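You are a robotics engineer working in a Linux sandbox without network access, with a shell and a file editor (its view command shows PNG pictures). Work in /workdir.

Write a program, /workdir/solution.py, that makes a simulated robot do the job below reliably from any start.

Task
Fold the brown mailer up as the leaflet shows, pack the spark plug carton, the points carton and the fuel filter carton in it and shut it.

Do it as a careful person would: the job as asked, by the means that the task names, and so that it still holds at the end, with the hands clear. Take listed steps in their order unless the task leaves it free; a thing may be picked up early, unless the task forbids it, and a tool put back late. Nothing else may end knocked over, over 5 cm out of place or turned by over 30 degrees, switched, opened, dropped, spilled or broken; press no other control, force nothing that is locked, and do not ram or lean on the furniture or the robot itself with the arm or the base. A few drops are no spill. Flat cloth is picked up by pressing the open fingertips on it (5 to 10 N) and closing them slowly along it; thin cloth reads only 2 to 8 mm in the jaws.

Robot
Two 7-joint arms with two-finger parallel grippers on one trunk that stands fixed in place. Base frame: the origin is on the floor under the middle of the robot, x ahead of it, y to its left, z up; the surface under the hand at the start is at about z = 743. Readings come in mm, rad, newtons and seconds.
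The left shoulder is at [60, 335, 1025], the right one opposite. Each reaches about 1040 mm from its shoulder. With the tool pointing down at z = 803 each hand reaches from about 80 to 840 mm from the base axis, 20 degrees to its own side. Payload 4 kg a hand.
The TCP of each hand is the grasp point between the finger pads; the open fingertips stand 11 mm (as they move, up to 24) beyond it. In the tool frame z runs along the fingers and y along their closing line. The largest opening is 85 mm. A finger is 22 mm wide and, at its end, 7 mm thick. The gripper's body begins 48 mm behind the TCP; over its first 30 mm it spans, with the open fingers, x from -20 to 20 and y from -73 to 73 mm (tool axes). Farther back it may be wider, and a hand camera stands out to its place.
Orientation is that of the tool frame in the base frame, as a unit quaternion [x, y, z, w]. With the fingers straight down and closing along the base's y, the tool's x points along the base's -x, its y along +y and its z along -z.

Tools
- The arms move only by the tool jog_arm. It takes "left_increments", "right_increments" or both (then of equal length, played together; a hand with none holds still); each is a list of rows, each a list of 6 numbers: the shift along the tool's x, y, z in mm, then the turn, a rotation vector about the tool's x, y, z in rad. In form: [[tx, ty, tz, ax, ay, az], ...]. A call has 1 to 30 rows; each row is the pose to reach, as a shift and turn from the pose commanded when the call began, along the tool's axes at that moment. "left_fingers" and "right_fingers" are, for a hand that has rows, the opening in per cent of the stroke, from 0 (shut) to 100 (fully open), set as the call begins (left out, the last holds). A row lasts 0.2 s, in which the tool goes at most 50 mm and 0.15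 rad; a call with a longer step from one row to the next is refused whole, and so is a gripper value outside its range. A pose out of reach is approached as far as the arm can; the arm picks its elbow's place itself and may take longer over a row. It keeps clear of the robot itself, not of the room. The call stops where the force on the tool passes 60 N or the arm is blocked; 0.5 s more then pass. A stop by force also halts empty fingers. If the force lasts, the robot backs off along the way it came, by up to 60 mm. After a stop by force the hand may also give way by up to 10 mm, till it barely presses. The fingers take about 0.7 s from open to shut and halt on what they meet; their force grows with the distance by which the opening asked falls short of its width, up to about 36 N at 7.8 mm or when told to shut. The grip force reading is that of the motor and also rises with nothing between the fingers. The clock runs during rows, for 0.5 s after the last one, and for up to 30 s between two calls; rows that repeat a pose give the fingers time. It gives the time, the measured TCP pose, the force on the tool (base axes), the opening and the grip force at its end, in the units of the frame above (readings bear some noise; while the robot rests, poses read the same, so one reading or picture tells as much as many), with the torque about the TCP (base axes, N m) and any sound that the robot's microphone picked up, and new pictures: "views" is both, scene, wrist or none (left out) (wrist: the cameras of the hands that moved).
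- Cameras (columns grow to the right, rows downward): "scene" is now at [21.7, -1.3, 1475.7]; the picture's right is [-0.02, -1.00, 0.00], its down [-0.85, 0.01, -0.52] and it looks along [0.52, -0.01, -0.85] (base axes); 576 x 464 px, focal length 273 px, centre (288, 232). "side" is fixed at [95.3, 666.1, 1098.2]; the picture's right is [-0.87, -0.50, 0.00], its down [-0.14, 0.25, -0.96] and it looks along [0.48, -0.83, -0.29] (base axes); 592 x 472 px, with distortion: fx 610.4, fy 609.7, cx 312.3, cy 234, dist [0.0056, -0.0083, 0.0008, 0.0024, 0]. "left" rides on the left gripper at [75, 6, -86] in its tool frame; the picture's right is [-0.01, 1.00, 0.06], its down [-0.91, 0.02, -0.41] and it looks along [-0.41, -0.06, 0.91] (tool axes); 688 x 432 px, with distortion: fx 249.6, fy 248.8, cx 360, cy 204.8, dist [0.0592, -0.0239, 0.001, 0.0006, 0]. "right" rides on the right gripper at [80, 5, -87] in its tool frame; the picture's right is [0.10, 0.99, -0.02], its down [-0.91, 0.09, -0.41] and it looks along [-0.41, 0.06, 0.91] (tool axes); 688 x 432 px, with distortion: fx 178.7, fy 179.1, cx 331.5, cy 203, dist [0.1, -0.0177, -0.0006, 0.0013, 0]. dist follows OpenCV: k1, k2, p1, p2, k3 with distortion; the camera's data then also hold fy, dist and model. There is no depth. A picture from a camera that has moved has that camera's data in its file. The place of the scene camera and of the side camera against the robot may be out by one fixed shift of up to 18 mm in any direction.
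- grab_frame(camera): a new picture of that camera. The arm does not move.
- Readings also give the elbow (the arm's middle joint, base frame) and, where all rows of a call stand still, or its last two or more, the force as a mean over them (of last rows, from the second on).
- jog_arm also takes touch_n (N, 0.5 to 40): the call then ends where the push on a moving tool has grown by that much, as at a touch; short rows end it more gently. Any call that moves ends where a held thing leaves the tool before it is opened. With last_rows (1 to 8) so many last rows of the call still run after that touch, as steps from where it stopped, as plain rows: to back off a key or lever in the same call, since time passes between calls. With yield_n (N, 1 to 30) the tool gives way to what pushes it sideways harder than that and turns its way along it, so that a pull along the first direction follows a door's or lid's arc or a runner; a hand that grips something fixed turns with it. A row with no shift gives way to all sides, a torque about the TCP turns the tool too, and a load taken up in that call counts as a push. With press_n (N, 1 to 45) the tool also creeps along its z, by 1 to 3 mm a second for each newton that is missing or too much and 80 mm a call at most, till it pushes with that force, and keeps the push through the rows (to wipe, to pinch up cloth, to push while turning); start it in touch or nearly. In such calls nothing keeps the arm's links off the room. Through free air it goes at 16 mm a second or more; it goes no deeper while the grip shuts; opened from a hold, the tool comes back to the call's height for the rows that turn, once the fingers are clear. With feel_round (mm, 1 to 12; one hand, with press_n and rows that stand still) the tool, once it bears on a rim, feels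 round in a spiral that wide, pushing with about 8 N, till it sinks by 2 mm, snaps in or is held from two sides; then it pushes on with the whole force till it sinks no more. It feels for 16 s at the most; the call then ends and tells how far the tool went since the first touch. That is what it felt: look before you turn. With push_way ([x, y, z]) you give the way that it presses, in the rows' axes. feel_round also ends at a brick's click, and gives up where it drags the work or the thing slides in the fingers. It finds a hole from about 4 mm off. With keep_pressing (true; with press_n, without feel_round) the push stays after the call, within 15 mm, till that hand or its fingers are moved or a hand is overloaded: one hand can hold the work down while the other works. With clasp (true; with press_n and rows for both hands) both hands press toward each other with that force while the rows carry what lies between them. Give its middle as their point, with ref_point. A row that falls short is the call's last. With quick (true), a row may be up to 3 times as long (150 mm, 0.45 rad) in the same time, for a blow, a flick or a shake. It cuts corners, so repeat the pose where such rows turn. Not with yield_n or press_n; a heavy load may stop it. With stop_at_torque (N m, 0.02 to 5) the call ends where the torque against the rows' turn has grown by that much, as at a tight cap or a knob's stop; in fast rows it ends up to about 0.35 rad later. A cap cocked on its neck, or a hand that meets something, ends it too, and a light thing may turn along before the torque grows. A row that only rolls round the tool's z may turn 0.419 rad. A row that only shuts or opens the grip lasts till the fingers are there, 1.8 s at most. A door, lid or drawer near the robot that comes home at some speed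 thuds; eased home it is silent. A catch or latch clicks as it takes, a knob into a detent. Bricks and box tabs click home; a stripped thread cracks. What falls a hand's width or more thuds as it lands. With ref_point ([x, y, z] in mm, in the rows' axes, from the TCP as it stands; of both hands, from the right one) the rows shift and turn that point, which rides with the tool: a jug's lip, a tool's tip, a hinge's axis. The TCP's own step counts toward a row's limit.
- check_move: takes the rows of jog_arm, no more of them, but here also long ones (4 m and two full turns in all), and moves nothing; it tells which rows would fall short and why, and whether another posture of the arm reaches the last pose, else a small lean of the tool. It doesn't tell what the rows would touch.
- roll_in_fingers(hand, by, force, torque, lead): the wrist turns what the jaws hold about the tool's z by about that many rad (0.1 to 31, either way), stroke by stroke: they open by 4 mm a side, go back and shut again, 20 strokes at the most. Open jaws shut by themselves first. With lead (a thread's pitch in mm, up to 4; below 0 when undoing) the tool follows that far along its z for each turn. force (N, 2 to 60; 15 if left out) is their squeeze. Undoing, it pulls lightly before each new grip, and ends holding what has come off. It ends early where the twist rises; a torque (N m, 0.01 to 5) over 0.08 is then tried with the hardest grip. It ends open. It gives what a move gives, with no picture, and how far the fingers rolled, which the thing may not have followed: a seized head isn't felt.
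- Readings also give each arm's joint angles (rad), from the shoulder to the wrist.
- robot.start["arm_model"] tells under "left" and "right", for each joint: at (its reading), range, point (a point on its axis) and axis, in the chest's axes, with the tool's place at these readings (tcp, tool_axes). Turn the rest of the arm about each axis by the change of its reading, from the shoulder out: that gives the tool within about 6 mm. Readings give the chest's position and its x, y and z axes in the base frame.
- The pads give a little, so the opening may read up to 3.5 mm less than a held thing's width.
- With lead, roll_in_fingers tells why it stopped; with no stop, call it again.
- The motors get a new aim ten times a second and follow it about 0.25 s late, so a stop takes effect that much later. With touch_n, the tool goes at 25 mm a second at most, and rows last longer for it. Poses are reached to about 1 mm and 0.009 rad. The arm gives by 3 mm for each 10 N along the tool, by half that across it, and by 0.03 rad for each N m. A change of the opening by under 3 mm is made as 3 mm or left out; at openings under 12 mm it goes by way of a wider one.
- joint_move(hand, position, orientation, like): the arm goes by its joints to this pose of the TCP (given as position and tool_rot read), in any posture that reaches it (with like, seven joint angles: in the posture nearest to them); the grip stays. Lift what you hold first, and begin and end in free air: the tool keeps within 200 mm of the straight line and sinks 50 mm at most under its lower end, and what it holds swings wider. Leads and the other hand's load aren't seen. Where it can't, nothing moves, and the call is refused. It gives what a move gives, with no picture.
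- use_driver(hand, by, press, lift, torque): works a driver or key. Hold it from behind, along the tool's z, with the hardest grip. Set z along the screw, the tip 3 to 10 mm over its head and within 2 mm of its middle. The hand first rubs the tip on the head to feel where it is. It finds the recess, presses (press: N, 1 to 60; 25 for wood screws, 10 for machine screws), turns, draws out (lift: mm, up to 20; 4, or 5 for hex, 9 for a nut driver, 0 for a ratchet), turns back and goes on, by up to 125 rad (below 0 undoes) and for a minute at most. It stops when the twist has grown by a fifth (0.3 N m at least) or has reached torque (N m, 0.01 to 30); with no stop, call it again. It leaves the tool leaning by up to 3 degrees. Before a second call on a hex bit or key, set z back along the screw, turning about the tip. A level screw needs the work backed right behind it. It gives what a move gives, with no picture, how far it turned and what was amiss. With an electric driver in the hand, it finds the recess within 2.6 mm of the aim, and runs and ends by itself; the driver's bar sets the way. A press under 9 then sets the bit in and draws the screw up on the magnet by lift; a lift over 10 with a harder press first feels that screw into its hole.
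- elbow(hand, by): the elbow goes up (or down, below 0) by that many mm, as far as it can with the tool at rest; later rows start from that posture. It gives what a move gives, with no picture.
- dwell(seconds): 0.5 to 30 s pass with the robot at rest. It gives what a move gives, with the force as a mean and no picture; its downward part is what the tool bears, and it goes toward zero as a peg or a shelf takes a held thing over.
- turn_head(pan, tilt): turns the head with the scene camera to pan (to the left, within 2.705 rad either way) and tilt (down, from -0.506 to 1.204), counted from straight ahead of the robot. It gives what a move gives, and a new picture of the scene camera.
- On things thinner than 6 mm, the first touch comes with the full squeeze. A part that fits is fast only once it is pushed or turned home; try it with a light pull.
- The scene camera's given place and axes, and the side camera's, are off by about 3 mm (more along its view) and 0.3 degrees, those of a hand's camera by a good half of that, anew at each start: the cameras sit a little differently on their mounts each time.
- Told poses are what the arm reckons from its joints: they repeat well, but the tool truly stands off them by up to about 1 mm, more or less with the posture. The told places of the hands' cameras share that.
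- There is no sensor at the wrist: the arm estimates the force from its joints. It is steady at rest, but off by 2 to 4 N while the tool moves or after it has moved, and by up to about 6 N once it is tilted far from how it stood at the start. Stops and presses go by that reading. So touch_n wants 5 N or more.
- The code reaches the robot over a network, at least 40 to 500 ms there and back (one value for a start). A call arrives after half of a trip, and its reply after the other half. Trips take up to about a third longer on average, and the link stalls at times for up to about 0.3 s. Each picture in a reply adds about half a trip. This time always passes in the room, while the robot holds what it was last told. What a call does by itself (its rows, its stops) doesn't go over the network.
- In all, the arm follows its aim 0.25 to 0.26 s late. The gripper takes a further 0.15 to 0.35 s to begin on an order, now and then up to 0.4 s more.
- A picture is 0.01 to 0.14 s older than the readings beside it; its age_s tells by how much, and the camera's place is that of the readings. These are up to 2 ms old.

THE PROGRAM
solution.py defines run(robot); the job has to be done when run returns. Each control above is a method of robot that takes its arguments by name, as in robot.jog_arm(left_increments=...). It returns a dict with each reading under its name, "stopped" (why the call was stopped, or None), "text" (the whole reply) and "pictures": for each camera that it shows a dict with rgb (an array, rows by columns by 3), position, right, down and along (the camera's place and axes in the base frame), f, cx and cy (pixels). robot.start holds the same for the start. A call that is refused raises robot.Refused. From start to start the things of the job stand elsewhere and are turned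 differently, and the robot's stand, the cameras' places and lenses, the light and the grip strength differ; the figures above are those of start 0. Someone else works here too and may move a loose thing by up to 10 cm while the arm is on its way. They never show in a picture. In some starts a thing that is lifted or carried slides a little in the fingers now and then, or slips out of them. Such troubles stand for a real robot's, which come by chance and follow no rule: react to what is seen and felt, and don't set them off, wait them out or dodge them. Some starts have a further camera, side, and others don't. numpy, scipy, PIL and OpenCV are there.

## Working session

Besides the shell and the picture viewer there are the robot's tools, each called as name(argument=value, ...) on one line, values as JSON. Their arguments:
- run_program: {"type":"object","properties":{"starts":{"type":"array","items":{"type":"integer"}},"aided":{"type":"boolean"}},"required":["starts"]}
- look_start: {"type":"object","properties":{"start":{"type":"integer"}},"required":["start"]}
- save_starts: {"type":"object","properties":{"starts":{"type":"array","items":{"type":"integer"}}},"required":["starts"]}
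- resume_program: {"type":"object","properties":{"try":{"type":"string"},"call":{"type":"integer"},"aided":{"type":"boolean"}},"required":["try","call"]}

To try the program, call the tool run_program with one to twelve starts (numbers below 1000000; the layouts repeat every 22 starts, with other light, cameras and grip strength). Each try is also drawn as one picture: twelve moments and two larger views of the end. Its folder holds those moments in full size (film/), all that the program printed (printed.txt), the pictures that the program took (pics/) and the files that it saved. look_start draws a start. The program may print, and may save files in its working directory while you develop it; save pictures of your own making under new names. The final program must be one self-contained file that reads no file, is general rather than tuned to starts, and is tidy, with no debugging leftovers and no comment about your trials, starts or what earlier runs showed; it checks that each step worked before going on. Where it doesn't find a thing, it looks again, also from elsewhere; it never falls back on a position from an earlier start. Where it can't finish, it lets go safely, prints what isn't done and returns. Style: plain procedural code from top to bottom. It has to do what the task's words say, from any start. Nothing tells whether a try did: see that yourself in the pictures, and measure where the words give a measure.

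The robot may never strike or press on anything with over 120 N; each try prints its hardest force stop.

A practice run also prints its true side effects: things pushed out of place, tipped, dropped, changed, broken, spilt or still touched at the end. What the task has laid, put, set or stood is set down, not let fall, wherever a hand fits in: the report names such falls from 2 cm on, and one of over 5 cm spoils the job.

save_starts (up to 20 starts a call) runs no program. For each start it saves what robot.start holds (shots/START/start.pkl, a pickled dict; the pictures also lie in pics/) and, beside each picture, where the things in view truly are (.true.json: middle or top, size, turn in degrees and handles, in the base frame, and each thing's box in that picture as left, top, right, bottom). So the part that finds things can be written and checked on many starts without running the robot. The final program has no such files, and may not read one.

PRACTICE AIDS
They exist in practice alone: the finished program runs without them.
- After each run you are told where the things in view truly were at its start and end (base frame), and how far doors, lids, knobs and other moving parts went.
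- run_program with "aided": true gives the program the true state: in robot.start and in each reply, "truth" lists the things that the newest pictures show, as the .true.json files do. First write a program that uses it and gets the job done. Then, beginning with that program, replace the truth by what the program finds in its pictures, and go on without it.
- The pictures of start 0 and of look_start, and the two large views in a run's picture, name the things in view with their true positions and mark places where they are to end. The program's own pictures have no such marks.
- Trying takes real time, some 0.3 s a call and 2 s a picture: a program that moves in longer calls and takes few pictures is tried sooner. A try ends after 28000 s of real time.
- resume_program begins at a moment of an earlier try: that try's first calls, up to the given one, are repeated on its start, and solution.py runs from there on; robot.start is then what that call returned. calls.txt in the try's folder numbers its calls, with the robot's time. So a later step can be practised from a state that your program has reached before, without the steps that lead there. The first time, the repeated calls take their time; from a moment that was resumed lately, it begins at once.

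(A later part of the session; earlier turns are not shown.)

```bash
cd /workdir && mkdir -p w && cat > w/sum.py <<'E'
import pickle, json, glob, numpy as np, cv2
def truth(s):
    T={}
    for f in glob.glob(f'shots/{s}/pics/*.true.json'):
        for t in json.load(open(f))['things']:
            T[t['name']]=t
    return T
if __name__=='__main__':
    ims=[]
    for s in range(40):
        T=truth(s)
        d=pickle.load(open(f'shots/{s}/start.pkl','rb'))
        print(s,list(d['pictures']),[ (p['rgb'].shape[:2],p['f']) for p in d['pictures'].values()])
        for n,t in T.items():
            if 'size' in t: print('   ',n,t.get('centre',t.get('top')),t['size'],t['yaw'])
        ims.append(cv2.resize(d['pictures']['scene']['rgb'][:,:,::-1],(576,464))[30:330,60:516])
    T=truth(0)
    for n,t in T.items(): print(t)
    cv2.imwrite('w/a.png',np.vstack([np.hstack(ims[i*4:i*4+4]) for i in range(6)]))
E
python3 w/sum.py
```

```text
0 ['scene', 'right', 'left', 'side'] [((464, 576), 273.0), ((432, 688), 178.7), ((432, 688), 249.6), ((472, 592), 610.4)]
    brown mailer [449.0, 13.0, 744.0] [196.0, 113.0, 3.0] -101.0
    spark plug carton [552.0, -216.0, 755.0] [84.0, 24.0, 24.0] -108.0
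    brown mailer inside [452.0, 12.0, 746.0] [152.0, 86.0] -101.0
    points carton [614.0, -400.0, 755.0] [59.0, 43.0, 24.0] -70.0
    fuel filter carton [613.0, 245.0, 755.0] [67.0, 33.0, 24.0] -86.0
1 ['scene', 'right', 'left', 'side'] [((464, 576), 227.1), ((432, 688), 189.9), ((432, 688), 209.3), ((472, 592), 562.0)]
    brown mailer [513.0, -11.0, 744.0] [196.0, 113.0, 3.0] -116.0
    spark plug carton [590.0, 294.0, 754.0] [83.0, 24.0, 24.0] -105.0
    brown mailer inside [517.0, -13.0, 745.0] [152.0, 86.0] -116.0
    points carton [427.0, -378.0, 754.0] [56.0, 41.0, 23.0] -80.0
    fuel filter carton [542.0, -361.0, 754.0] [72.0, 36.0, 24.0] -149.0
2 ['scene', 'right', 'left', 'side'] [((464, 576), 221.0), ((432, 688), 257.4), ((432, 688), 250.5), ((472, 592), 575.0)]
    brown mailer [489.0, -146.0, 737.0] [196.0, 113.0, 3.0] -98.0
    spark plug carton [721.0, 194.0, 748.0] [82.0, 23.0, 23.0] 50.0
    brown mailer inside [493.0, -146.0, 739.0] [152.0, 86.0] -98.0
    points carton [717.0, -330.0, 749.0] [56.0, 41.0, 25.0] -16.0
    fuel filter carton [616.0, -355.0, 748.0] [65.0, 33.0, 24.0] 39.0
3 ['scene', 'right', 'left', 'side'] [((464, 576), 257.5), ((432, 688), 250.7), ((432, 688), 205.7), ((472, 592), 483.2)]
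    brown mailer [504.0, -95.0, 736.0] [196.0, 113.0, 3.0] -61.0
    spark plug carton [685.0, -265.0, 748.0] [90.0, 25.0, 25.0] -114.0
    brown mailer inside [507.0, -93.0, 738.0] [152.0, 86.0] -61.0
    points carton [758.0, 365.0, 747.0] [53.0, 39.0, 25.0] 172.0
    fuel filter carton [452.0, -339.0, 748.0] [75.0, 37.0, 26.0] 142.0
4 ['scene', 'right', 'left', 'side'] [((464, 576), 227.7), ((432, 688), 181.5), ((432, 688), 252.5), ((472, 592), 563.7)]
    brown mailer [565.0, 68.0, 737.0] [196.0, 113.0, 3.0] 99.0
    spark plug carton [593.0, -357.0, 748.0] [86.0, 24.0, 24.0] 99.0
    brown mailer inside [561.0, 67.0, 739.0] [152.0, 86.0] 99.0
    points carton [671.0, 442.0, 748.0] [54.0, 39.0, 24.0] 66.0
    fuel filter carton [680.0, -217.0, 748.0] [67.0, 33.0, 24.0] -134.0
5 ['scene', 'right', 'left', 'side'] [((464, 576), 257.9), ((432, 688), 211.6), ((432, 688), 207.5), ((472, 592), 607.1)]
    brown mailer [497.0, 75.0, 737.0] [196.0, 113.0, 3.0] 42.0
    spark plug carton [424.0, -370.0, 749.0] [94.0, 27.0, 27.0] -4.0
    brown mailer inside [494.0, 78.0, 739.0] [152.0, 86.0] 42.0
    points carton [539.0, 318.0, 747.0] [55.0, 40.0, 23.0] 98.0
    fuel filter carton [625.0, -146.0, 748.0] [72.0, 36.0, 25.0] -80.0
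6 ['scene', 'right', 'left', 'side'] [((464, 576), 294.2), ((432, 688), 198.9), ((432, 688), 192.3), ((472, 592), 611.3)]
    brown mailer [727.0, 198.0, 747.0] [196.0, 113.0, 3.0] 101.0
    spark plug carton [554.0, 371.0, 758.0] [86.0, 25.0, 25.0] -31.0
    brown mailer inside [723.0, 198.0, 748.0] [152.0, 86.0] 101.0
    points carton [769.0, -317.0, 757.0] [53.0, 39.0, 23.0] 64.0
    fuel filter carton [655.0, -389.0, 758.0] [68.0, 34.0, 26.0] -156.0
7 ['scene', 'right', 'left', 'side'] [((464, 576), 269.8), ((432, 688), 169.1), ((432, 688), 214.5), ((472, 592), 619.3)]
    brown mailer [473.0, -117.0, 744.0] [196.0, 113.0, 3.0] -104.0
    spark plug carton [616.0, -483.0, 755.0] [87.0, 25.0, 25.0] 41.0
    brown mailer inside [476.0, -118.0, 745.0] [152.0, 86.0] -104.0
    points carton [512.0, -422.0, 753.0] [54.0, 39.0, 22.0] 118.0
    fuel filter carton [560.0, 188.0, 755.0] [67.0, 34.0, 27.0] 53.0
8 ['scene', 'right', 'left', 'side'] [((464, 576), 230.9), ((432, 688), 176.2), ((432, 688), 189.0), ((472, 592), 571.0)]
    brown mailer [538.0, -173.0, 740.0] [196.0, 113.0, 3.0] -74.0
    spark plug carton [742.0, 176.0, 750.0] [85.0, 24.0, 24.0] 104.0
    brown mailer inside [542.0, -172.0, 741.0] [152.0, 86.0] -74.0
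    points carton [685.0, -485.0, 750.0] [57.0, 42.0, 23.0] -130.0
    fuel filter carton [451.0, -415.0, 751.0] [75.0, 38.0, 26.0] 141.0
9 ['scene', 'right', 'left', 'side'] [((464, 576), 248.2), ((432, 688), 249.3), ((432, 688), 238.5), ((472, 592), 613.1)]
    brown mailer [501.0, -200.0, 735.0] [196.0, 113.0, 3.0] -97.0
    spark plug carton [648.0, -537.0, 746.0] [82.0, 23.0, 23.0] -98.0
    brown mailer inside [505.0, -201.0, 737.0] [152.0, 86.0] -97.0
    points carton [642.0, -419.0, 746.0] [55.0, 40.0, 25.0] -22.0
    fuel filter carton [496.0, 112.0, 747.0] [67.0, 33.0, 27.0] -106.0
10 ['scene', 'right', 'left', 'side'] [((464, 576), 223.5), ((432, 688), 221.6), ((432, 688), 220.3), ((472, 592), 631.7)]
    brown mailer [495.0, -49.0, 734.0] [196.0, 113.0, 3.0] 70.0
    spark plug carton [347.0, -426.0, 745.0] [91.0, 26.0, 26.0] 25.0
    brown mailer inside [492.0, -48.0, 735.0] [152.0, 86.0] 70.0
    points carton [548.0, 372.0, 743.0] [57.0, 41.0, 23.0] -121.0
    fuel filter carton [355.0, -267.0, 745.0] [75.0, 37.0, 26.0] -55.0
11 ['scene', 'right', 'left', 'side'] [((464, 576), 272.6), ((432, 688), 174.6), ((432, 688), 221.1), ((472, 592), 613.1)]
    brown mailer [636.0, 143.0, 740.0] [196.0, 113.0, 3.0] 100.0
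    spark plug carton [610.0, -351.0, 751.0] [86.0, 24.0, 24.0] -149.0
    brown mailer inside [632.0, 142.0, 741.0] [152.0, 86.0] 100.0
    points carton [683.0, 461.0, 750.0] [56.0, 41.0, 23.0] -107.0
    fuel filter carton [568.0, -197.0, 751.0] [73.0, 37.0, 25.0] -28.0
12 ['scene', 'right', 'left', 'side'] [((464, 576), 273.0), ((432, 688), 173.2), ((432, 688), 234.5), ((472, 592), 609.6)]
    brown mailer [652.0, -52.0, 743.0] [196.0, 113.0, 3.0] 60.0
    spark plug carton [735.0, -290.0, 753.0] [82.0, 23.0, 23.0] 34.0
    brown mailer inside [649.0, -50.0, 744.0] [152.0, 86.0] 60.0
    points carton [635.0, -404.0, 753.0] [52.0, 38.0, 23.0] -71.0
    fuel filter carton [539.0, 237.0, 753.0] [72.0, 36.0, 24.0] 108.0
13 ['scene', 'right', 'left', 'side'] [((464, 576), 271.2), ((432, 688), 173.7), ((432, 688), 192.7), ((472, 592), 625.5)]
    brown mailer [541.0, -2.0, 746.0] [196.0, 113.0, 3.0] -162.0
    spark plug carton [672.0, -354.0, 757.0] [87.0, 25.0, 25.0] -133.0
    brown mailer inside [543.0, -5.0, 747.0] [152.0, 86.0] -162.0
    points carton [489.0, -354.0, 756.0] [53.0, 39.0, 23.0] 1.0
    fuel filter carton [589.0, 348.0, 757.0] [68.0, 34.0, 25.0] -150.0
14 ['scene', 'right', 'left', 'side'] [((464, 576), 280.8), ((432, 688), 167.0), ((432, 688), 192.0), ((472, 592), 541.5)]
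    brown mailer [575.0, -9.0, 741.0] [196.0, 113.0, 3.0] -53.0
    spark plug carton [439.0, -237.0, 752.0] [85.0, 24.0, 24.0] -61.0
    brown mailer inside [578.0, -7.0, 743.0] [152.0, 86.0] -53.0
    points carton [597.0, 291.0, 751.0] [58.0, 42.0, 23.0] 27.0
    fuel filter carton [637.0, -341.0, 753.0] [72.0, 36.0, 27.0] -105.0
15 ['scene', 'right', 'left', 'side'] [((464, 576), 257.7), ((432, 688), 258.9), ((432, 688), 155.8), ((472, 592), 631.7)]
    brown mailer [455.0, 42.0, 748.0] [196.0, 113.0, 3.0] -131.0
    spark plug carton [436.0, -268.0, 759.0] [94.0, 27.0, 27.0] -34.0
    brown mailer inside [458.0, 40.0, 749.0] [152.0, 86.0] -131.0
    points carton [524.0, 440.0, 759.0] [59.0, 43.0, 25.0] -120.0
    fuel filter carton [606.0, -278.0, 759.0] [73.0, 36.0, 26.0] -107.0
16 ['scene', 'right', 'left', 'side'] [((464, 576), 254.9), ((432, 688), 167.7), ((432, 688), 220.6), ((472, 592), 636.3)]
    brown mailer [431.0, -1.0, 734.0] [196.0, 113.0, 3.0] -74.0
    spark plug carton [431.0, -304.0, 745.0] [84.0, 24.0, 24.0] -23.0
    brown mailer inside [435.0, 1.0, 736.0] [152.0, 86.0] -74.0
    points carton [582.0, 307.0, 745.0] [57.0, 42.0, 24.0] -120.0
    fuel filter carton [534.0, -333.0, 745.0] [73.0, 36.0, 25.0] 65.0
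17 ['scene', 'right', 'left', 'side'] [((464, 576), 226.6), ((432, 688), 176.2), ((432, 688), 167.1), ((472, 592), 569.8)]
    brown mailer [545.0, -29.0, 742.0] [196.0, 113.0, 3.0] 130.0
    spark plug carton [729.0, -272.0, 753.0] [93.0, 26.0, 26.0] -21.0
    brown mailer inside [542.0, -31.0, 743.0] [152.0, 86.0] 130.0
    points carton [500.0, -338.0, 752.0] [55.0, 40.0, 24.0] -114.0
    fuel filter carton [656.0, 284.0, 753.0] [67.0, 33.0, 27.0] -167.0
18 ['scene', 'right', 'left', 'side'] [((464, 576), 263.7), ((432, 688), 214.6), ((432, 688), 190.8), ((472, 592), 578.2)]
    brown mailer [440.0, 31.0, 736.0] [196.0, 113.0, 3.0] -104.0
    spark plug carton [674.0, -297.0, 748.0] [91.0, 26.0, 26.0] -139.0
    brown mailer inside [444.0, 30.0, 738.0] [152.0, 86.0] -104.0
    points carton [400.0, 430.0, 746.0] [58.0, 42.0, 22.0] 8.0
    fuel filter carton [669.0, -206.0, 747.0] [67.0, 33.0, 24.0] 155.0
19 ['scene', 'right', 'left', 'side'] [((464, 576), 259.2), ((432, 688), 201.7), ((432, 688), 246.2), ((472, 592), 638.0)]
    brown mailer [625.0, 1.0, 734.0] [196.0, 113.0, 3.0] 88.0
    spark plug carton [628.0, 432.0, 744.0] [83.0, 24.0, 24.0] 163.0
    brown mailer inside [621.0, 1.0, 736.0] [152.0, 86.0] 88.0
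    points carton [882.0, -221.0, 745.0] [54.0, 39.0, 25.0] 72.0
    fuel filter carton [601.0, -294.0, 745.0] [69.0, 35.0, 25.0] 161.0
20 ['scene', 'right', 'left', 'side'] [((464, 576), 216.2), ((432, 688), 238.6), ((432, 688), 221.5), ((472, 592), 607.1)]
    brown mailer [448.0, 4.0, 749.0] [196.0, 113.0, 3.0] -97.0
    spark plug carton [670.0, -175.0, 760.0] [86.0, 24.0, 24.0] -158.0
    brown mailer inside [452.0, 4.0, 750.0] [152.0, 86.0] -97.0
    points carton [623.0, 184.0, 760.0] [54.0, 39.0, 26.0] -151.0
    fuel filter carton [570.0, -245.0, 761.0] [75.0, 38.0, 26.0] -119.0
21 ['scene', 'right', 'left', 'side'] [((464, 576), 298.6), ((432, 688), 236.6), ((432, 688), 190.3), ((472, 592), 609.0)]
    brown mailer [534.0, 87.0, 750.0] [196.0, 113.0, 3.0] 159.0
    spark plug carton [533.0, 378.0, 760.0] [84.0, 24.0, 24.0] -142.0
    brown mailer inside [533.0, 83.0, 751.0] [152.0, 86.0] 159.0
    points carton [704.0, -342.0, 761.0] [55.0, 40.0, 26.0] -113.0
    fuel filter carton [463.0, -318.0, 761.0] [67.0, 33.0, 26.0] 126.0
22 ['scene', 'right', 'left', 'side'] [((464, 576), 216.9), ((432, 688), 155.5), ((432, 688), 196.2), ((472, 592), 625.5)]
    brown mailer [449.0, 13.0, 744.0] [196.0, 113.0, 3.0] -101.0
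    spark plug carton [552.0, -216.0, 755.0] [84.0, 24.0, 24.0] -108.0
    brown mailer inside [452.0, 12.0, 746.0] [152.0, 86.0] -101.0
    points carton [614.0, -400.0, 755.0] [59.0, 43.0, 24.0] -70.0
    fuel filter carton [613.0, 245.0, 755.0] [67.0, 33.0, 24.0] -86.0
23 ['scene', 'right', 'left', 'side'] [((464, 576), 262.8), ((432, 688), 216.3), ((432, 688), 263.7), ((472, 592), 566.3)]
    brown mailer [513.0, -11.0, 744.0] [196.0, 113.0, 3.0] -116.0
    spark plug carton [590.0, 294.0, 754.0] [83.0, 24.0, 24.0] -105.0
    brown mailer inside [517.0, -13.0, 745.0] [152.0, 86.0] -116.0
    points carton [427.0, -378.0, 754.0] [56.0, 41.0, 23.0] -80.0
    fuel filter carton [542.0, -361.0, 754.0] [72.0, 36.0, 24.0] -149.0
24 ['scene', 'right', 'left', 'side'] [((464, 576), 280.9), ((432, 688), 181.0), ((432, 688), 225.7), ((472, 592), 608.2)]
    brown mailer [489.0, -146.0, 737.0] [196.0, 113.0, 3.0] -98.0
    spark plug carton [721.0, 194.0, 748.0] [82.0, 23.0, 23.0] 50.0
    brown mailer inside [493.0, -146.0, 739.0] [152.0, 86.0] -98.0
    points carton [717.0, -330.0, 749.0] [56.0, 41.0, 25.0] -16.0
    fuel filter carton [616.0, -355.0, 748.0] [65.0, 33.0, 24.0] 39.0
25 ['scene', 'right', 'left', 'side'] [((464, 576), 222.4), ((432, 688), 196.0), ((432, 688), 179.6), ((472, 592), 570.3)]
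    brown mailer [504.0, -95.0, 736.0] [196.0, 113.0, 3.0] -61.0
    spark plug carton [685.0, -265.0, 748.0] [90.0, 25.0, 25.0] -114.0
    brown mailer inside [507.0, -93.0, 738.0] [152.0, 86.0] -61.0
    points carton [758.0, 365.0, 747.0] [53.0, 39.0, 25.0] 172.0
    fuel filter carton [452.0, -339.0, 748.0] [75.0, 37.0, 26.0] 142.0
26 ['scene', 'right', 'left', 'side'] [((464, 576), 215.0), ((432, 688), 201.6), ((432, 688), 267.8), ((472, 592), 603.5)]
    brown mailer [565.0, 68.0, 737.0] [196.0, 113.0, 3.0] 99.0
    spark plug carton [593.0, -357.0, 748.0] [86.0, 24.0, 24.0] 99.0
    brown mailer inside [561.0, 67.0, 739.0] [152.0, 86.0] 99.0
    points carton [671.0, 442.0, 748.0] [54.0, 39.0, 24.0] 66.0
    fuel filter carton [680.0, -217.0, 748.0] [67.0, 33.0, 24.0] -134.0
27 ['scene', 'right', 'left', 'side'] [((464, 576), 216.9), ((432, 688), 228.0), ((432, 688), 221.1), ((472, 592), 603.3)]
    brown mailer [497.0, 75.0, 737.0] [196.0, 113.0, 3.0] 42.0
    spark plug carton [424.0, -370.0, 749.0] [94.0, 27.0, 27.0] -4.0
    brown mailer inside [494.0, 78.0, 739.0] [152.0, 86.0] 42.0
    points carton [539.0, 318.0, 747.0] [55.0, 40.0, 23.0] 98.0
    fuel filter carton [625.0, -147.0, 748.0] [72.0, 36.0, 25.0] -80.0
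28 ['scene', 'right', 'left', 'side'] [((464, 576), 270.5), ((432, 688), 176.3), ((432, 688), 186.1), ((472, 592), 619.3)]
    brown mailer [727.0, 198.0, 747.0] [196.0, 113.0, 3.0] 101.0
    spark plug carton [554.0, 371.0, 758.0] [86.0, 25.0, 25.0] -31.0
    brown mailer inside [723.0, 198.0, 748.0] [152.0, 86.0] 101.0
    points carton [769.0, -317.0, 757.0] [53.0, 39.0, 23.0] 64.0
    fuel filter carton [655.0, -389.0, 758.0] [68.0, 34.0, 26.0] -156.0
29 ['scene', 'right', 'left', 'side'] [((464, 576), 216.0), ((432, 688), 232.1), ((432, 688), 198.9), ((472, 592), 638.0)]
    brown mailer [473.0, -117.0, 744.0] [196.0, 113.0, 3.0] -104.0
    spark plug carton [616.0, -483.0, 755.0] [87.0, 25.0, 25.0] 41.0
    brown mailer inside [477.0, -118.0, 745.0] [152.0, 86.0] -104.0
    points carton [512.0, -422.0, 753.0] [54.0, 39.0, 22.0] 118.0
    fuel filter carton [560.0, 188.0, 755.0] [67.0, 34.0, 27.0] 53.0
30 ['scene', 'right', 'left', 'side'] [((464, 576), 225.6), ((432, 688), 242.5), ((432, 688), 193.2), ((472, 592), 552.4)]
    brown mailer [538.0, -173.0, 740.0] [196.0, 113.0, 3.0] -74.0
    spark plug carton [742.0, 176.0, 750.0] [85.0, 24.0, 24.0] 104.0
    brown mailer inside [542.0, -172.0, 741.0] [152.0, 86.0] -74.0
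    points carton [685.0, -485.0, 750.0] [57.0, 42.0, 23.0] -130.0
    fuel filter carton [451.0, -415.0, 751.0] [75.0, 38.0, 26.0] 141.0
31 ['scene', 'right', 'left', 'side'] [((464, 576), 295.6), ((432, 688), 226.0), ((432, 688), 187.8), ((472, 592), 625.5)]
    brown mailer [501.0, -200.0, 735.0] [196.0, 113.0, 3.0] -97.0
    spark plug carton [648.0, -537.0, 746.0] [82.0, 23.0, 23.0] -98.0
    brown mailer inside [505.0, -201.0, 737.0] [152.0, 86.0] -97.0
    points carton [642.0, -419.0, 746.0] [55.0, 40.0, 25.0] -22.0
    fuel filter carton [496.0, 112.0, 747.0] [67.0, 33.0, 27.0] -106.0
32 ['scene', 'right', 'left', 'side'] [((464, 576), 242.8), ((432, 688), 266.6), ((432, 688), 214.6), ((472, 592), 625.5)]
    brown mailer [495.0, -49.0, 734.0] [196.0, 113.0, 3.0] 70.0
    spark plug carton [347.0, -426.0, 745.0] [91.0, 26.0, 26.0] 25.0
    brown mailer inside [492.0, -48.0, 735.0] [152.0, 86.0] 70.0
    points carton [548.0, 372.0, 743.0] [57.0, 41.0, 23.0] -121.0
    fuel filter carton [355.0, -267.0, 745.0] [75.0, 37.0, 26.0] -55.0
33 ['scene', 'right', 'left', 'side'] [((464, 576), 290.6), ((432, 688), 227.4), ((432, 688), 219.0), ((472, 592), 638.0)]
    brown mailer [636.0, 143.0, 740.0] [196.0, 113.0, 3.0] 100.0
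    spark plug carton [610.0, -351.0, 751.0] [86.0, 24.0, 24.0] -149.0
    brown mailer inside [632.0, 142.0, 741.0] [152.0, 86.0] 100.0
    points carton [683.0, 461.0, 750.0] [56.0, 41.0, 23.0] -107.0
    fuel filter carton [568.0, -197.0, 751.0] [73.0, 37.0, 25.0] -28.0
34 ['scene', 'right', 'left', 'side'] [((464, 576), 288.0), ((432, 688), 169.4), ((432, 688), 152.0), ((472, 592), 613.1)]
    brown mailer [652.0, -52.0, 743.0] [196.0, 113.0, 3.0] 60.0
    spark plug carton [735.0, -290.0, 753.0] [82.0, 23.0, 23.0] 34.0
    brown mailer inside [649.0, -50.0, 744.0] [152.0, 86.0] 60.0
    points carton [635.0, -404.0, 753.0] [52.0, 38.0, 23.0] -71.0
    fuel filter carton [539.0, 237.0, 753.0] [72.0, 36.0, 24.0] 108.0
35 ['scene', 'right', 'left', 'side'] [((464, 576), 243.5), ((432, 688), 216.8), ((432, 688), 210.5), ((472, 592), 638.0)]
    brown mailer [541.0, -2.0, 746.0] [196.0, 113.0, 3.0] -162.0
    spark plug carton [672.0, -354.0, 757.0] [87.0, 25.0, 25.0] -133.0
    brown mailer inside [543.0, -5.0, 747.0] [152.0, 86.0] -162.0
    points carton [489.0, -354.0, 756.0] [53.0, 39.0, 23.0] 1.0
    fuel filter carton [589.0, 348.0, 757.0] [68.0, 34.0, 25.0] -150.0
36 ['scene', 'right', 'left', 'side'] [((464, 576), 218.8), ((432, 688), 222.5), ((432, 688), 215.2), ((472, 592), 522.6)]
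    brown mailer [575.0, -9.0, 741.0] [196.0, 113.0, 3.0] -53.0
    spark plug carton [439.0, -237.0, 752.0] [85.0, 24.0, 24.0] -61.0
    brown mailer inside [578.0, -6.0, 743.0] [152.0, 86.0] -53.0
    points carton [597.0, 292.0, 751.0] [58.0, 42.0, 23.0] 27.0
    fuel filter carton [637.0, -341.0, 753.0] [72.0, 36.0, 27.0] -105.0
37 ['scene', 'right', 'left', 'side'] [((464, 576), 226.8), ((432, 688), 173.2), ((432, 688), 173.6), ((472, 592), 644.4)]
    brown mailer [455.0, 42.0, 748.0] [196.0, 113.0, 3.0] -131.0
    spark plug carton [436.0, -268.0, 759.0] [94.0, 27.0, 27.0] -34.0
    brown mailer inside [458.0, 40.0, 749.0] [152.0, 86.0] -131.0
    points carton [524.0, 440.0, 759.0] [59.0, 43.0, 25.0] -120.0
    fuel filter carton [606.0, -278.0, 759.0] [73.0, 36.0, 26.0] -107.0
38 ['scene', 'right', 'left', 'side'] [((464, 576), 293.1), ((432, 688), 197.9), ((432, 688), 220.5), ((472, 592), 619.3)]
    brown mailer [431.0, -1.0, 734.0] [196.0, 113.0, 3.0] -74.0
    spark plug carton [431.0, -304.0, 745.0] [84.0, 24.0, 24.0] -23.0
    brown mailer inside [435.0, 1.0, 736.0] [152.0, 86.0] -74.0
    points carton [582.0, 307.0, 745.0] [57.0, 42.0, 24.0] -120.0
    fuel filter carton [534.0, -333.0, 745.0] [73.0, 36.0, 25.0] 65.0
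39 ['scene', 'right', 'left', 'side'] [((464, 576), 236.4), ((432, 688), 168.9), ((432, 688), 155.6), ((472, 592), 613.1)]
    brown mailer [545.0, -29.0, 742.0] [196.0, 113.0, 3.0] 130.0
    spark plug carton [729.0, -272.0, 753.0] [93.0, 26.0, 26.0] -21.0
    brown mailer inside [542.0, -31.0, 743.0] [152.0, 86.0] 130.0
    points carton [500.0, -338.0, 752.0] [55.0, 40.0, 24.0] -114.0
    fuel filter carton [656.0, 284.0, 753.0] [67.0, 33.0, 27.0] -167.0
{'name': 'brown mailer', 'centre': [449.0, 13.0, 744.0], 'size': [196.0, 113.0, 3.0], 'yaw': -101.0, 'tilt': 0, 'foot_top_z': [743.0, 746.0], 'box': [177, 23, 343, 154]}
{'name': 'spark plug carton', 'centre': [552.0, -216.0, 755.0], 'size': [84.0, 24.0, 24.0], 'yaw': -108.0, 'tilt': 0, 'foot_top_z': [743.0, 767.0], 'box': [75, 154, 152, 191]}
{'name': 'brown mailer inside', 'top': [452.0, 12.0, 746.0], 'size': [152.0, 86.0], 'yaw': -101.0}
{'name': 'points carton', 'centre': [614.0, -400.0, 755.0], 'size': [59.0, 43.0, 24.0], 'yaw': -70.0, 'tilt': 0, 'foot_top_z': [743.0, 766.0], 'box': [-6, 189, 53, 229]}
{'name': 'fuel filter carton', 'centre': [613.0, 245.0, 755.0], 'size': [67.0, 33.0, 24.0], 'yaw': -86.0, 'tilt': 0, 'foot_top_z': [743.0, 767.0], 'box': [408, 201, 458, 231]}
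{'name': 'brown mailer left wall top', 'centre': [480.0, 170.0, 744.0], 'moves': 'turns', 'axis': [0.98, -0.2, 0.0], 'pivot': [479.0, 166.0, 744.0], 'now': 0.0, 'shut_open': [90.0, 0.0], 'box': [372, 74, 395, 162]}
{'name': 'brown mailer left outer wall', 'centre': [474.0, 138.0, 744.0], 'moves': 'turns', 'axis': [0.98, -0.2, 0.0], 'pivot': [468.0, 109.0, 744.0], 'now': -0.0, 'shut_open': [90.0, 0.0], 'box': [331, 62, 392, 164]}
{'name': 'brown mailer left back ear', 'centre': [555.0, 114.0, 744.0], 'handles': [[555.0, 134.0, 744.0]], 'moves': 'turns', 'axis': [0.98, -0.2, 0.0], 'pivot': [552.0, 89.0, 744.0], 'now': 0.0, 'shut_open': [90.0, 0.0], 'box': [324, 156, 364, 193]}
{'name': 'brown mailer left inner wall', 'centre': [486.0, 201.0, 744.0], 'handles': [[490.0, 221.0, 744.0]], 'moves': 'turns', 'axis': [0.98, -0.2, 0.0], 'pivot': [481.0, 173.0, 744.0], 'now': 0.0, 'shut_open': [90.0, 0.0], 'box': [377, 75, 441, 168]}
{'name': 'brown mailer left front ear', 'centre': [390.0, 147.0, 744.0], 'handles': [[397.0, 166.0, 744.0]], 'moves': 'turns', 'axis': [0.98, -0.2, 0.0], 'pivot': [383.0, 123.0, 744.0], 'now': -0.0, 'shut_open': [90.0, 0.0], 'box': [340, 2, 392, 67]}
{'name': 'brown mailer left lid wing', 'centre': [637.0, 86.0, 744.0], 'handles': [[652.0, 103.0, 744.0]], 'moves': 'turns', 'axis': [0.98, -0.2, 0.0], 'pivot': [630.0, 65.0, 744.0], 'now': 0.0, 'shut_open': [90.0, 0.0], 'box': [311, 192, 344, 247]}
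{'name': 'brown mailer back wall', 'centre': [533.0, -4.0, 744.0], 'moves': 'turns', 'axis': [-0.2, -0.98, 0.0], 'pivot': [504.0, 2.0, 744.0], 'now': -0.0, 'shut_open': [90.0, 0.0], 'box': [189, 125, 329, 192]}
{'name': 'brown mailer right inner wall', 'centre': [411.0, -175.0, 744.0], 'handles': [[407.0, -195.0, 744.0]], 'moves': 'turns', 'axis': [-0.98, 0.2, 0.0], 'pivot': [417.0, -147.0, 744.0], 'now': 0.0, 'shut_open': [90.0, 0.0], 'box': [72, 9, 137, 111]}
{'name': 'brown mailer lid', 'centre': [615.0, -20.0, 744.0], 'moves': 'turns', 'axis': [-0.2, -0.98, 0.0], 'pivot': [561.0, -9.0, 744.0], 'now': -0.0, 'shut_open': [90.0, 0.0], 'box': [200, 167, 319, 251]}
{'name': 'brown mailer front wall', 'centre': [365.0, 30.0, 744.0], 'moves': 'turns', 'axis': [0.2, 0.98, 0.0], 'pivot': [393.0, 24.0, 744.0], 'now': 0.0, 'shut_open': [90.0, 0.0], 'box': [173, -39, 349, 60]}
{'name': 'brown mailer right wall top', 'centre': [417.0, -144.0, 744.0], 'moves': 'turns', 'axis': [-0.98, 0.2, 0.0], 'pivot': [418.0, -140.0, 744.0], 'now': 0.0, 'shut_open': [90.0, 0.0], 'box': [121, 16, 142, 113]}
```

View /workdir/w/a.png

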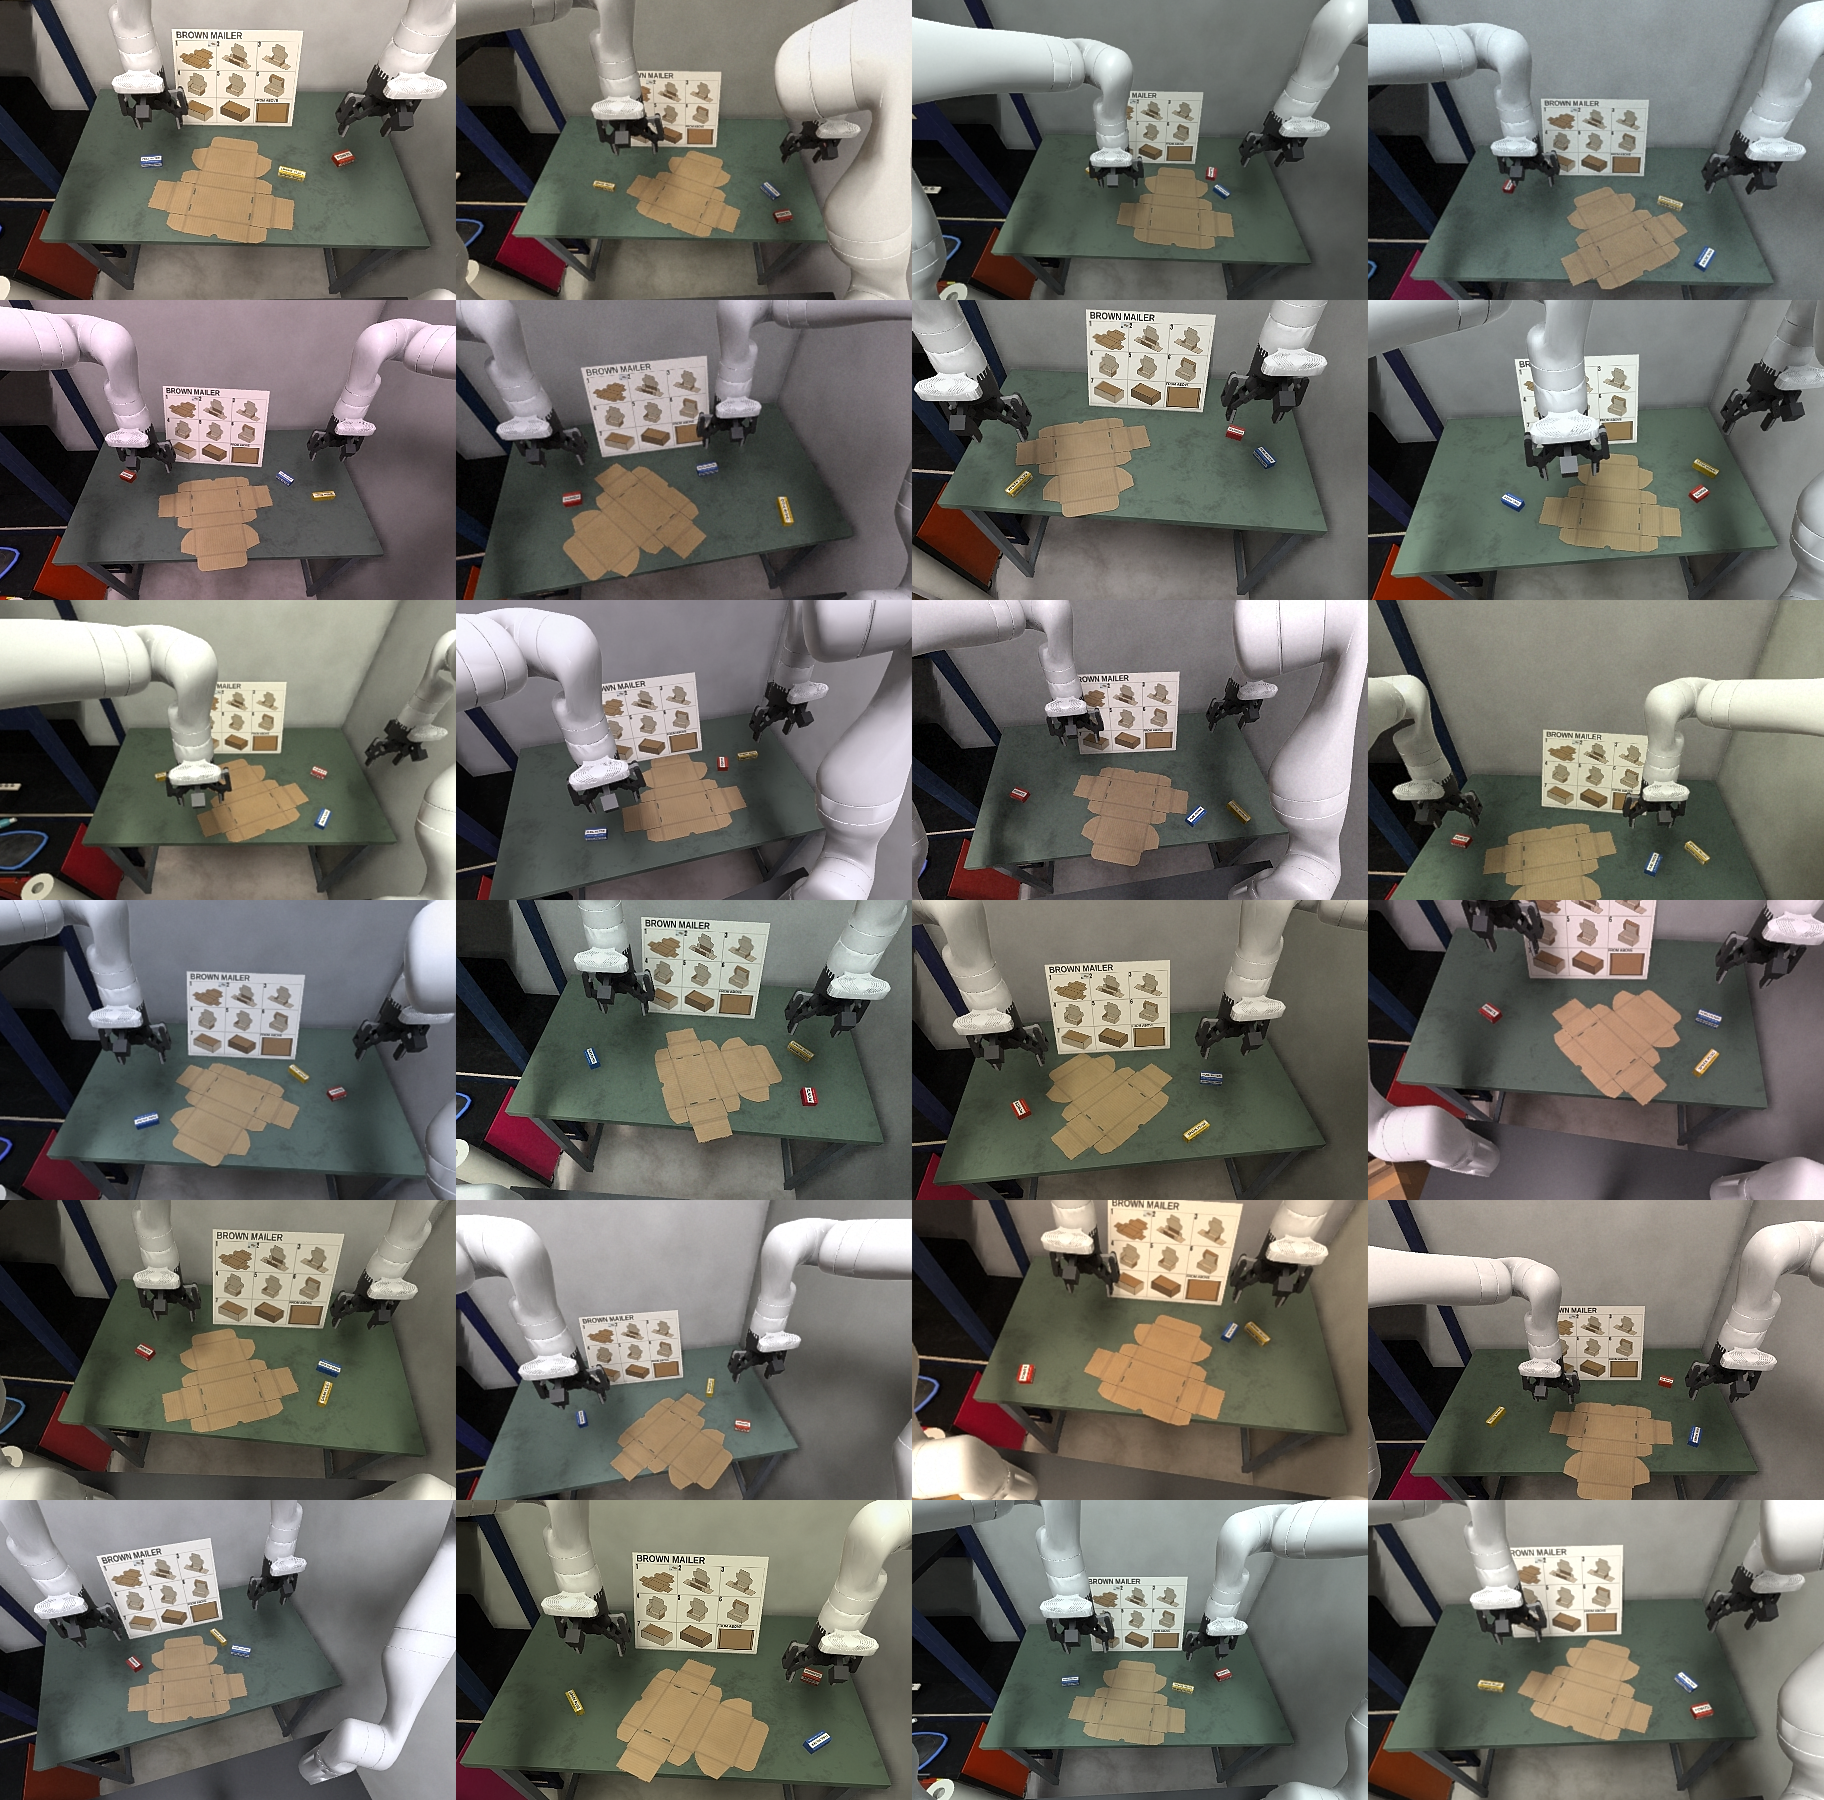

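```bash
cd /workdir && cat > w/lib0.py <<'E'
import numpy as np, cv2, pickle
from scipy.spatial.transform import Rotation as Rot
DOWN = np.diag([-1.0, 1.0, -1.0])
S = {}
def init(robot):
    S['robot'] = robot; S['last'] = robot.start
    for h in ('left', 'right'):
        S[h] = (np.array(robot.start[h + '_position'], float), Rot.from_quat(robot.start[h + '_tool_rot']).as_matrix())
def rot(ax, deg):
    return Rot.from_euler(ax, deg, degrees=True).as_matrix()
def go(h, p, R, views=None, fingers=None, **kw):
    p0, R0 = S[h]
    d = R0.T @ (np.array(p, float) - p0); a = Rot.from_matrix(R0.T @ R).as_rotvec()
    n = int(max(np.linalg.norm(d) / kw.pop('step', 40), np.linalg.norm(a) / 0.13)) + 1
    rows = [list(map(float, np.r_[d, a] * (i + 1) / n)) for i in range(n)]
    kw[h + '_increments'] = rows
    if views: kw['views'] = views
    if fingers is not None: kw[h + '_fingers'] = fingers
    r = S['robot'].jog_arm(**kw)
    S['last'] = r
    if r['stopped']:
        print('stopped', r['stopped'])
        S[h] = (np.array(r[h + '_position'], float), Rot.from_quat(r[h + '_tool_rot']).as_matrix())
    else:
        S[h] = (np.array(p, float), R)
    return r
E
cat w/lib0.py > solution.py; cat >> solution.py <<'E'
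def run(robot):
    init(robot)
    P=[]
    def snap(c):
        r=robot.grab_frame(camera=c); P.append(r['pictures'][c]); return r
    print(len(robot.start['truth']), [t['name'] for t in (robot.start['truth']['things'] if isinstance(robot.start['truth'],dict) else robot.start['truth'])])
    for p,t in [((740,-30,960),-40),((830,50,990),-40),((830,-110,990),-40),((790,-110,880),-40),((790,50,880),-40)]:
        r=go('left',p,rot('y',t)@DOWN); snap('left')
    print(r['text'])
    for p in [(540,0,900),(480,130,800),(430,-130,800),(680,60,800),(660,-90,800),(400,20,800)]:
        go('left',p,rot('y',20)@DOWN); snap('left')
    go('left',(450,100,900),DOWN,fingers=0); snap('side'); snap('left')
    go('left',(450,100,900),rot('z',30)@DOWN,fingers=0); snap('side')
    go('left',(450,100,900),rot('z',-60)@DOWN,fingers=0); snap('side')
    go('left',(450,100,900),rot('z',-60)@DOWN,fingers=100); snap('side')
    go('left',(450,13,790),DOWN,fingers=0)
    r=go('left',(450,13,750),DOWN,touch_n=6,step=3); print(r['text'])
    r=robot.dwell(seconds=0.5); print(r['text'])
    go('left',(450,13,850),DOWN,fingers=0)
    pickle.dump(P,open('P.pkl','wb'))
E
```

```text
(no output)
```

run_program(starts=[0], aided=true)

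```text
start 0: the program ran to its end; ended at 44 s after 35 calls; force stops 0; side effects: none; picture: runs/003_start0/film.png
truly, at the start (base frame, mm): brown mailer middle [449.0, 13.0, 744.0], turned -101.0 degrees; spark plug carton middle [552.0, -216.0, 755.0], turned -108.0 degrees; brown mailer inside top [452.0, 12.0, 746.0], turned -101.0 degrees; points carton middle [614.0, -400.0, 755.0], turned -70.0 degrees; fuel filter carton middle [613.0, 245.0, 755.0], turned -86.0 degrees; brown mailer left wall top middle [480.0, 170.0, 744.0], turned to 0.0 degrees (shut 90.0, open 0.0); brown mailer left outer wall middle [474.0, 138.0, 744.0], turned to -0.0 degrees (shut 90.0, open 0.0); brown mailer left back ear middle [555.0, 114.0, 744.0], turned to 0.0 degrees (shut 90.0, open 0.0); brown mailer left inner wall middle [486.0, 201.0, 744.0], turned to 0.0 degrees (shut 90.0, open 0.0); brown mailer left front ear middle [390.0, 147.0, 744.0], turned to -0.0 degrees (shut 90.0, open 0.0); brown mailer left lid wing middle [637.0, 86.0, 744.0], turned to 0.0 degrees (shut 90.0, open 0.0); brown mailer back wall middle [533.0, -4.0, 744.0], turned to -0.0 degrees (shut 90.0, open 0.0); brown mailer right inner wall middle [411.0, -175.0, 744.0], turned to 0.0 degrees (shut 90.0, open 0.0); brown mailer lid middle [615.0, -20.0, 744.0], turned to -0.0 degrees (shut 90.0, open 0.0); brown mailer front wall middle [365.0, 30.0, 744.0], turned to 0.0 degrees (shut 90.0, open 0.0); brown mailer right wall top middle [417.0, -144.0, 744.0], turned to 0.0 degrees (shut 90.0, open 0.0)
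truly, at the end (base frame, mm): brown mailer middle [449.0, 13.0, 744.0], turned -101.0 degrees; spark plug carton middle [552.0, -216.0, 755.0], turned -108.0 degrees; brown mailer inside top [452.0, 12.0, 746.0], turned -101.0 degrees; points carton middle [614.0, -400.0, 755.0], turned -70.0 degrees; fuel filter carton middle [613.0, 245.0, 755.0], turned -86.0 degrees; brown mailer back wall middle [533.0, -4.0, 744.0], turned to -0.0 degrees (shut 90.0, open 0.0); brown mailer front wall middle [365.0, 30.0, 744.0], turned to 0.0 degrees (shut 90.0, open 0.0); brown mailer right outer wall middle [424.0, -112.0, 744.0], turned to -0.0 degrees (shut 90.0, open 0.0); brown mailer left outer wall middle [474.0, 138.0, 744.0], turned to -0.0 degrees (shut 90.0, open 0.0); brown mailer right back ear middle [508.0, -121.0, 744.0], turned to 0.0 degrees (shut 90.0, open 0.0); brown mailer left back ear middle [555.0, 114.0, 744.0], turned to 0.0 degrees (shut 90.0, open 0.0); brown mailer right front ear middle [343.0, -88.0, 744.0], turned to -0.0 degrees (shut 90.0, open 0.0); brown mailer left front ear middle [390.0, 147.0, 744.0], turned to -0.0 degrees (shut 90.0, open 0.0); brown mailer right wall top middle [417.0, -144.0, 744.0], turned to -0.0 degrees (shut 90.0, open 0.0); brown mailer left wall top middle [480.0, 170.0, 744.0], turned to 0.0 degrees (shut 90.0, open 0.0); brown mailer lid middle [615.0, -20.0, 744.0], turned to 0.0 degrees (shut 90.0, open 0.0)
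truly, parts that move: brown mailer left wall top turns from 90 (shut) to 0 (open) degrees: 0 at the start, 0 to 0 on the way, 0 at the end; brown mailer left outer wall turns from 90 (shut) to 0 (open) degrees: -0 at the start, -0 to -0 on the way, -0 at the end; brown mailer left back ear turns from 90 (shut) to 0 (open) degrees: 0 at the start, 0 to 0 on the way, 0 at the end; brown mailer left inner wall turns from 90 (shut) to 0 (open) degrees: 0 at the start, 0 to 0 on the way, 0 at the end; brown mailer left front ear turns from 90 (shut) to 0 (open) degrees: -0 at the start, -0 to -0 on the way, -0 at the end; brown mailer left lid wing turns from 90 (shut) to 0 (open) degrees: 0 at the start, 0 to 0 on the way, 0 at the end; brown mailer back wall turns from 90 (shut) to 0 (open) degrees: -0 at the start, -0 to -0 on the way, -0 at the end; brown mailer right inner wall turns from 90 (shut) to 0 (open) degrees: 0 at the start, 0 to 0 on the way, 0 at the end
 0.915, -0.281, 1.257, 1.065, 0.55, 1.911]
left_elbow: [378.0, 233.1, 1283.0]
right_position: [451.4, -302.8, 1040.8]
right_tool_rot: [0.001, 1.0, 0.001, 0.0]
right_force: [-0.2, -0.9, -0.2]
right_torque: [0.18, 0.05, 0.02]
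right_finger_gap: 85.3
right_grasp_force: 0.0
right_joint angles: [-0.689, 0.389, -1.066, 1.607, 0.346, 1.351, 2.717]
right_elbow: [172.9, -435.0, 1416.1]
left joints allow a turn about the tool's z of: [1.222, -6.283]
chest position: [0.1, 0.0, 1025.0]
chest axes: [[1.0, 0.0, 0.0], [0.0, 1.0, 0.0], [0.0, 0.0, 1.0]]
head pan, tilt: [-0.017, 1.021]
stopped stopped in row 7 (left hand): the force on the tool changed by as much as was asked; the commanded pose now lies on the row's line, as far along as the tool got
t: 41.0
left_position: [418.1, 137.4, 769.8]
left_tool_rot: [0.001, 1.0, -0.003, 0.005]
left_force: [0.9, 0.0, 2.1]
left_torque: [0.06, 0.09, 0.12]
left_finger_gap: 0.0
left_grasp_force: 26.1
left_joint angles: [-0.031, 0.836, -0.791, 1.981, 0.929, 0.721, 1.799]
left_elbow: [368.9, 347.0, 1309.8]
right_position: [451.4, -302.6, 1040.9]
right_tool_rot: [0.001, 1.0, 0.0, 0.0]
right_force: [-0.6, -0.5, 0.8]
right_torque: [0.17, -0.03, 0.03]
right_finger_gap: 85.3
right_grasp_force: 0.2
right_joint angles: [-0.689, 0.387, -1.066, 1.607, 0.346, 1.351, 2.717]
right_elbow: [173.1, -435.1, 1416.0]
left joints allow a turn about the tool's z of: [1.571, -6.283]
chest position: [0.1, 0.0, 1025.0]
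chest axes: [[1.0, 0.0, 0.0], [0.0, 1.0, 0.0], [0.0, 0.0, 1.0]]
head pan, tilt: [-0.017, 1.021]
stopped in row 7 (left hand): the force on the tool changed by as much as was asked; the commanded pose now lies on the row's line, as far along as the tool got
t: 42.1
left_position: [418.1, 137.4, 769.9]
left_tool_rot: [0.001, 1.0, -0.003, 0.006]
left_force: [0.8, -0.1, 1.5]
left_mean force: [0.78, -0.1, 1.62]
left_torque: [0.03, 0.07, 0.12]
left_finger_gap: 0.0
left_grasp_force: 26.1
left_joint angles: [-0.031, 0.834, -0.791, 1.981, 0.929, 0.721, 1.799]
left_elbow: [368.1, 347.0, 1311.1]
right_position: [451.4, -302.6, 1040.9]
right_tool_rot: [0.001, 1.0, 0.0, 0.0]
right_force: [-0.5, -0.5, 0.7]
right_mean force: [-0.44, -0.56, 0.73]
right_torque: [0.17, -0.01, 0.03]
right_finger_gap: 85.3
right_grasp_force: 0.1
right_joint angles: [-0.689, 0.387, -1.066, 1.607, 0.346, 1.351, 2.717]
right_elbow: [173.1, -435.1, 1416.0]
chest position: [0.1, 0.0, 1025.0]
chest axes: [[1.0, 0.0, 0.0], [0.0, 1.0, 0.0], [0.0, 0.0, 1.0]]
head pan, tilt: [-0.017, 1.021]
```

```bash
cd /workdir && ls -R runs/003_start0 | head -70; head -c 1500 runs/003_start0/printed.txt; cut -c1-200 runs/003_start0/calls.txt | tail -12
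```

```text
runs/003_start0:
P.pkl
calls.txt
film
film.png
pics
printed.txt
solution.py

runs/003_start0/film:
00_0s.png
01_6s.png
02_6s.png
03_13s.png
04_19s.png
05_19s.png
06_26s.png
07_26s.png
08_33s.png
09_39s.png
10_39s.png
11_44s.png

runs/003_start0/pics:
000_left.json
000_left.png
000_right.json
000_right.png
000_scene.json
000_scene.png
000_side.json
000_side.png
002_left.json
002_left.png
004_left.json
004_left.png
007_left.json
007_left.png
009_left.json
009_left.png
011_left.json
011_left.png
014_left.json
014_left.png
016_left.json
016_left.png
019_left.json
019_left.png
021_left.json
021_left.png
023_left.json
023_left.png
026_left.json
026_left.png
028_side.json
028_side.png
029_left.json
029_left.png
031_side.json
031_side.png
034_side.json
034_side.png
036_side.json
036_side.png
16 ['brown mailer', 'spark plug carton', 'brown mailer inside', 'points carton', 'fuel filter carton', 'brown mailer left wall top', 'brown mailer left outer wall', 'brown mailer left back ear', 'brown mailer left inner wall', 'brown mailer left front ear', 'brown mailer left lid wing', 'brown mailer back wall', 'brown mailer right inner wall', 'brown mailer lid', 'brown mailer front wall', 'brown mailer right wall top']
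t: 10.0
left_position: [789.1, 69.4, 878.9]
left_tool_rot: [0.001, 0.939, -0.002, 0.344]
left_force: [3.0, 1.2, 0.5]
left_torque: [-0.14, 0.4, -0.32]
left_finger_gap: 85.3
left_grasp_force: 0.1
left_joint angles: [0.312, 0.915, -0.281, 1.257, 1.065, 0.55, 1.911]
left_elbow: [378.0, 233.1, 1283.0]
right_position: [451.4, -302.8, 1040.8]
right_tool_rot: [0.001, 1.0, 0.001, 0.0]
right_force: [-0.2, -0.9, -0.2]
right_torque: [0.18, 0.05, 0.02]
right_finger_gap: 85.3
right_grasp_force: 0.0
right_joint angles: [-0.689, 0.389, -1.066, 1.607, 0.346, 1.351, 2.717]
right_elbow: [172.9, -435.0, 1416.1]
left joints allow a turn about the tool's z of: [1.222, -6.283]
chest position: [0.1, 0.0, 1025.0]
chest axes: [[1.0, 0.0, 0.0], [0.0, 1.0, 0.0], [0.0, 0.0, 1.0]]
head pan, tilt: [-0.017, 1.021]
stopped stopped in row 7 (left hand): the force on the tool changed by as much as was asked; the commanded pose now lies on the row's line, as far along as the tool got
t: 41.0
left_position: [418.1, 137.4, 769.8]
left_tool_rot: [0.001, 1.0, -0.003, 0.005]
left_force: [0.9, 0.0, 224 28.1 s grab_frame
25 28.3 s grab_frame
26 30.0 s jog_arm
27 30.2 s grab_frame
28 33.5 s jog_arm
29 33.6 s grab_frame
30 35.3 s jog_arm
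31 35.5 s grab_frame
32 38.8 s jog_arm
33 41.0 s jog_arm
34 42.1 s dwell
35 43.5 s jog_arm
```

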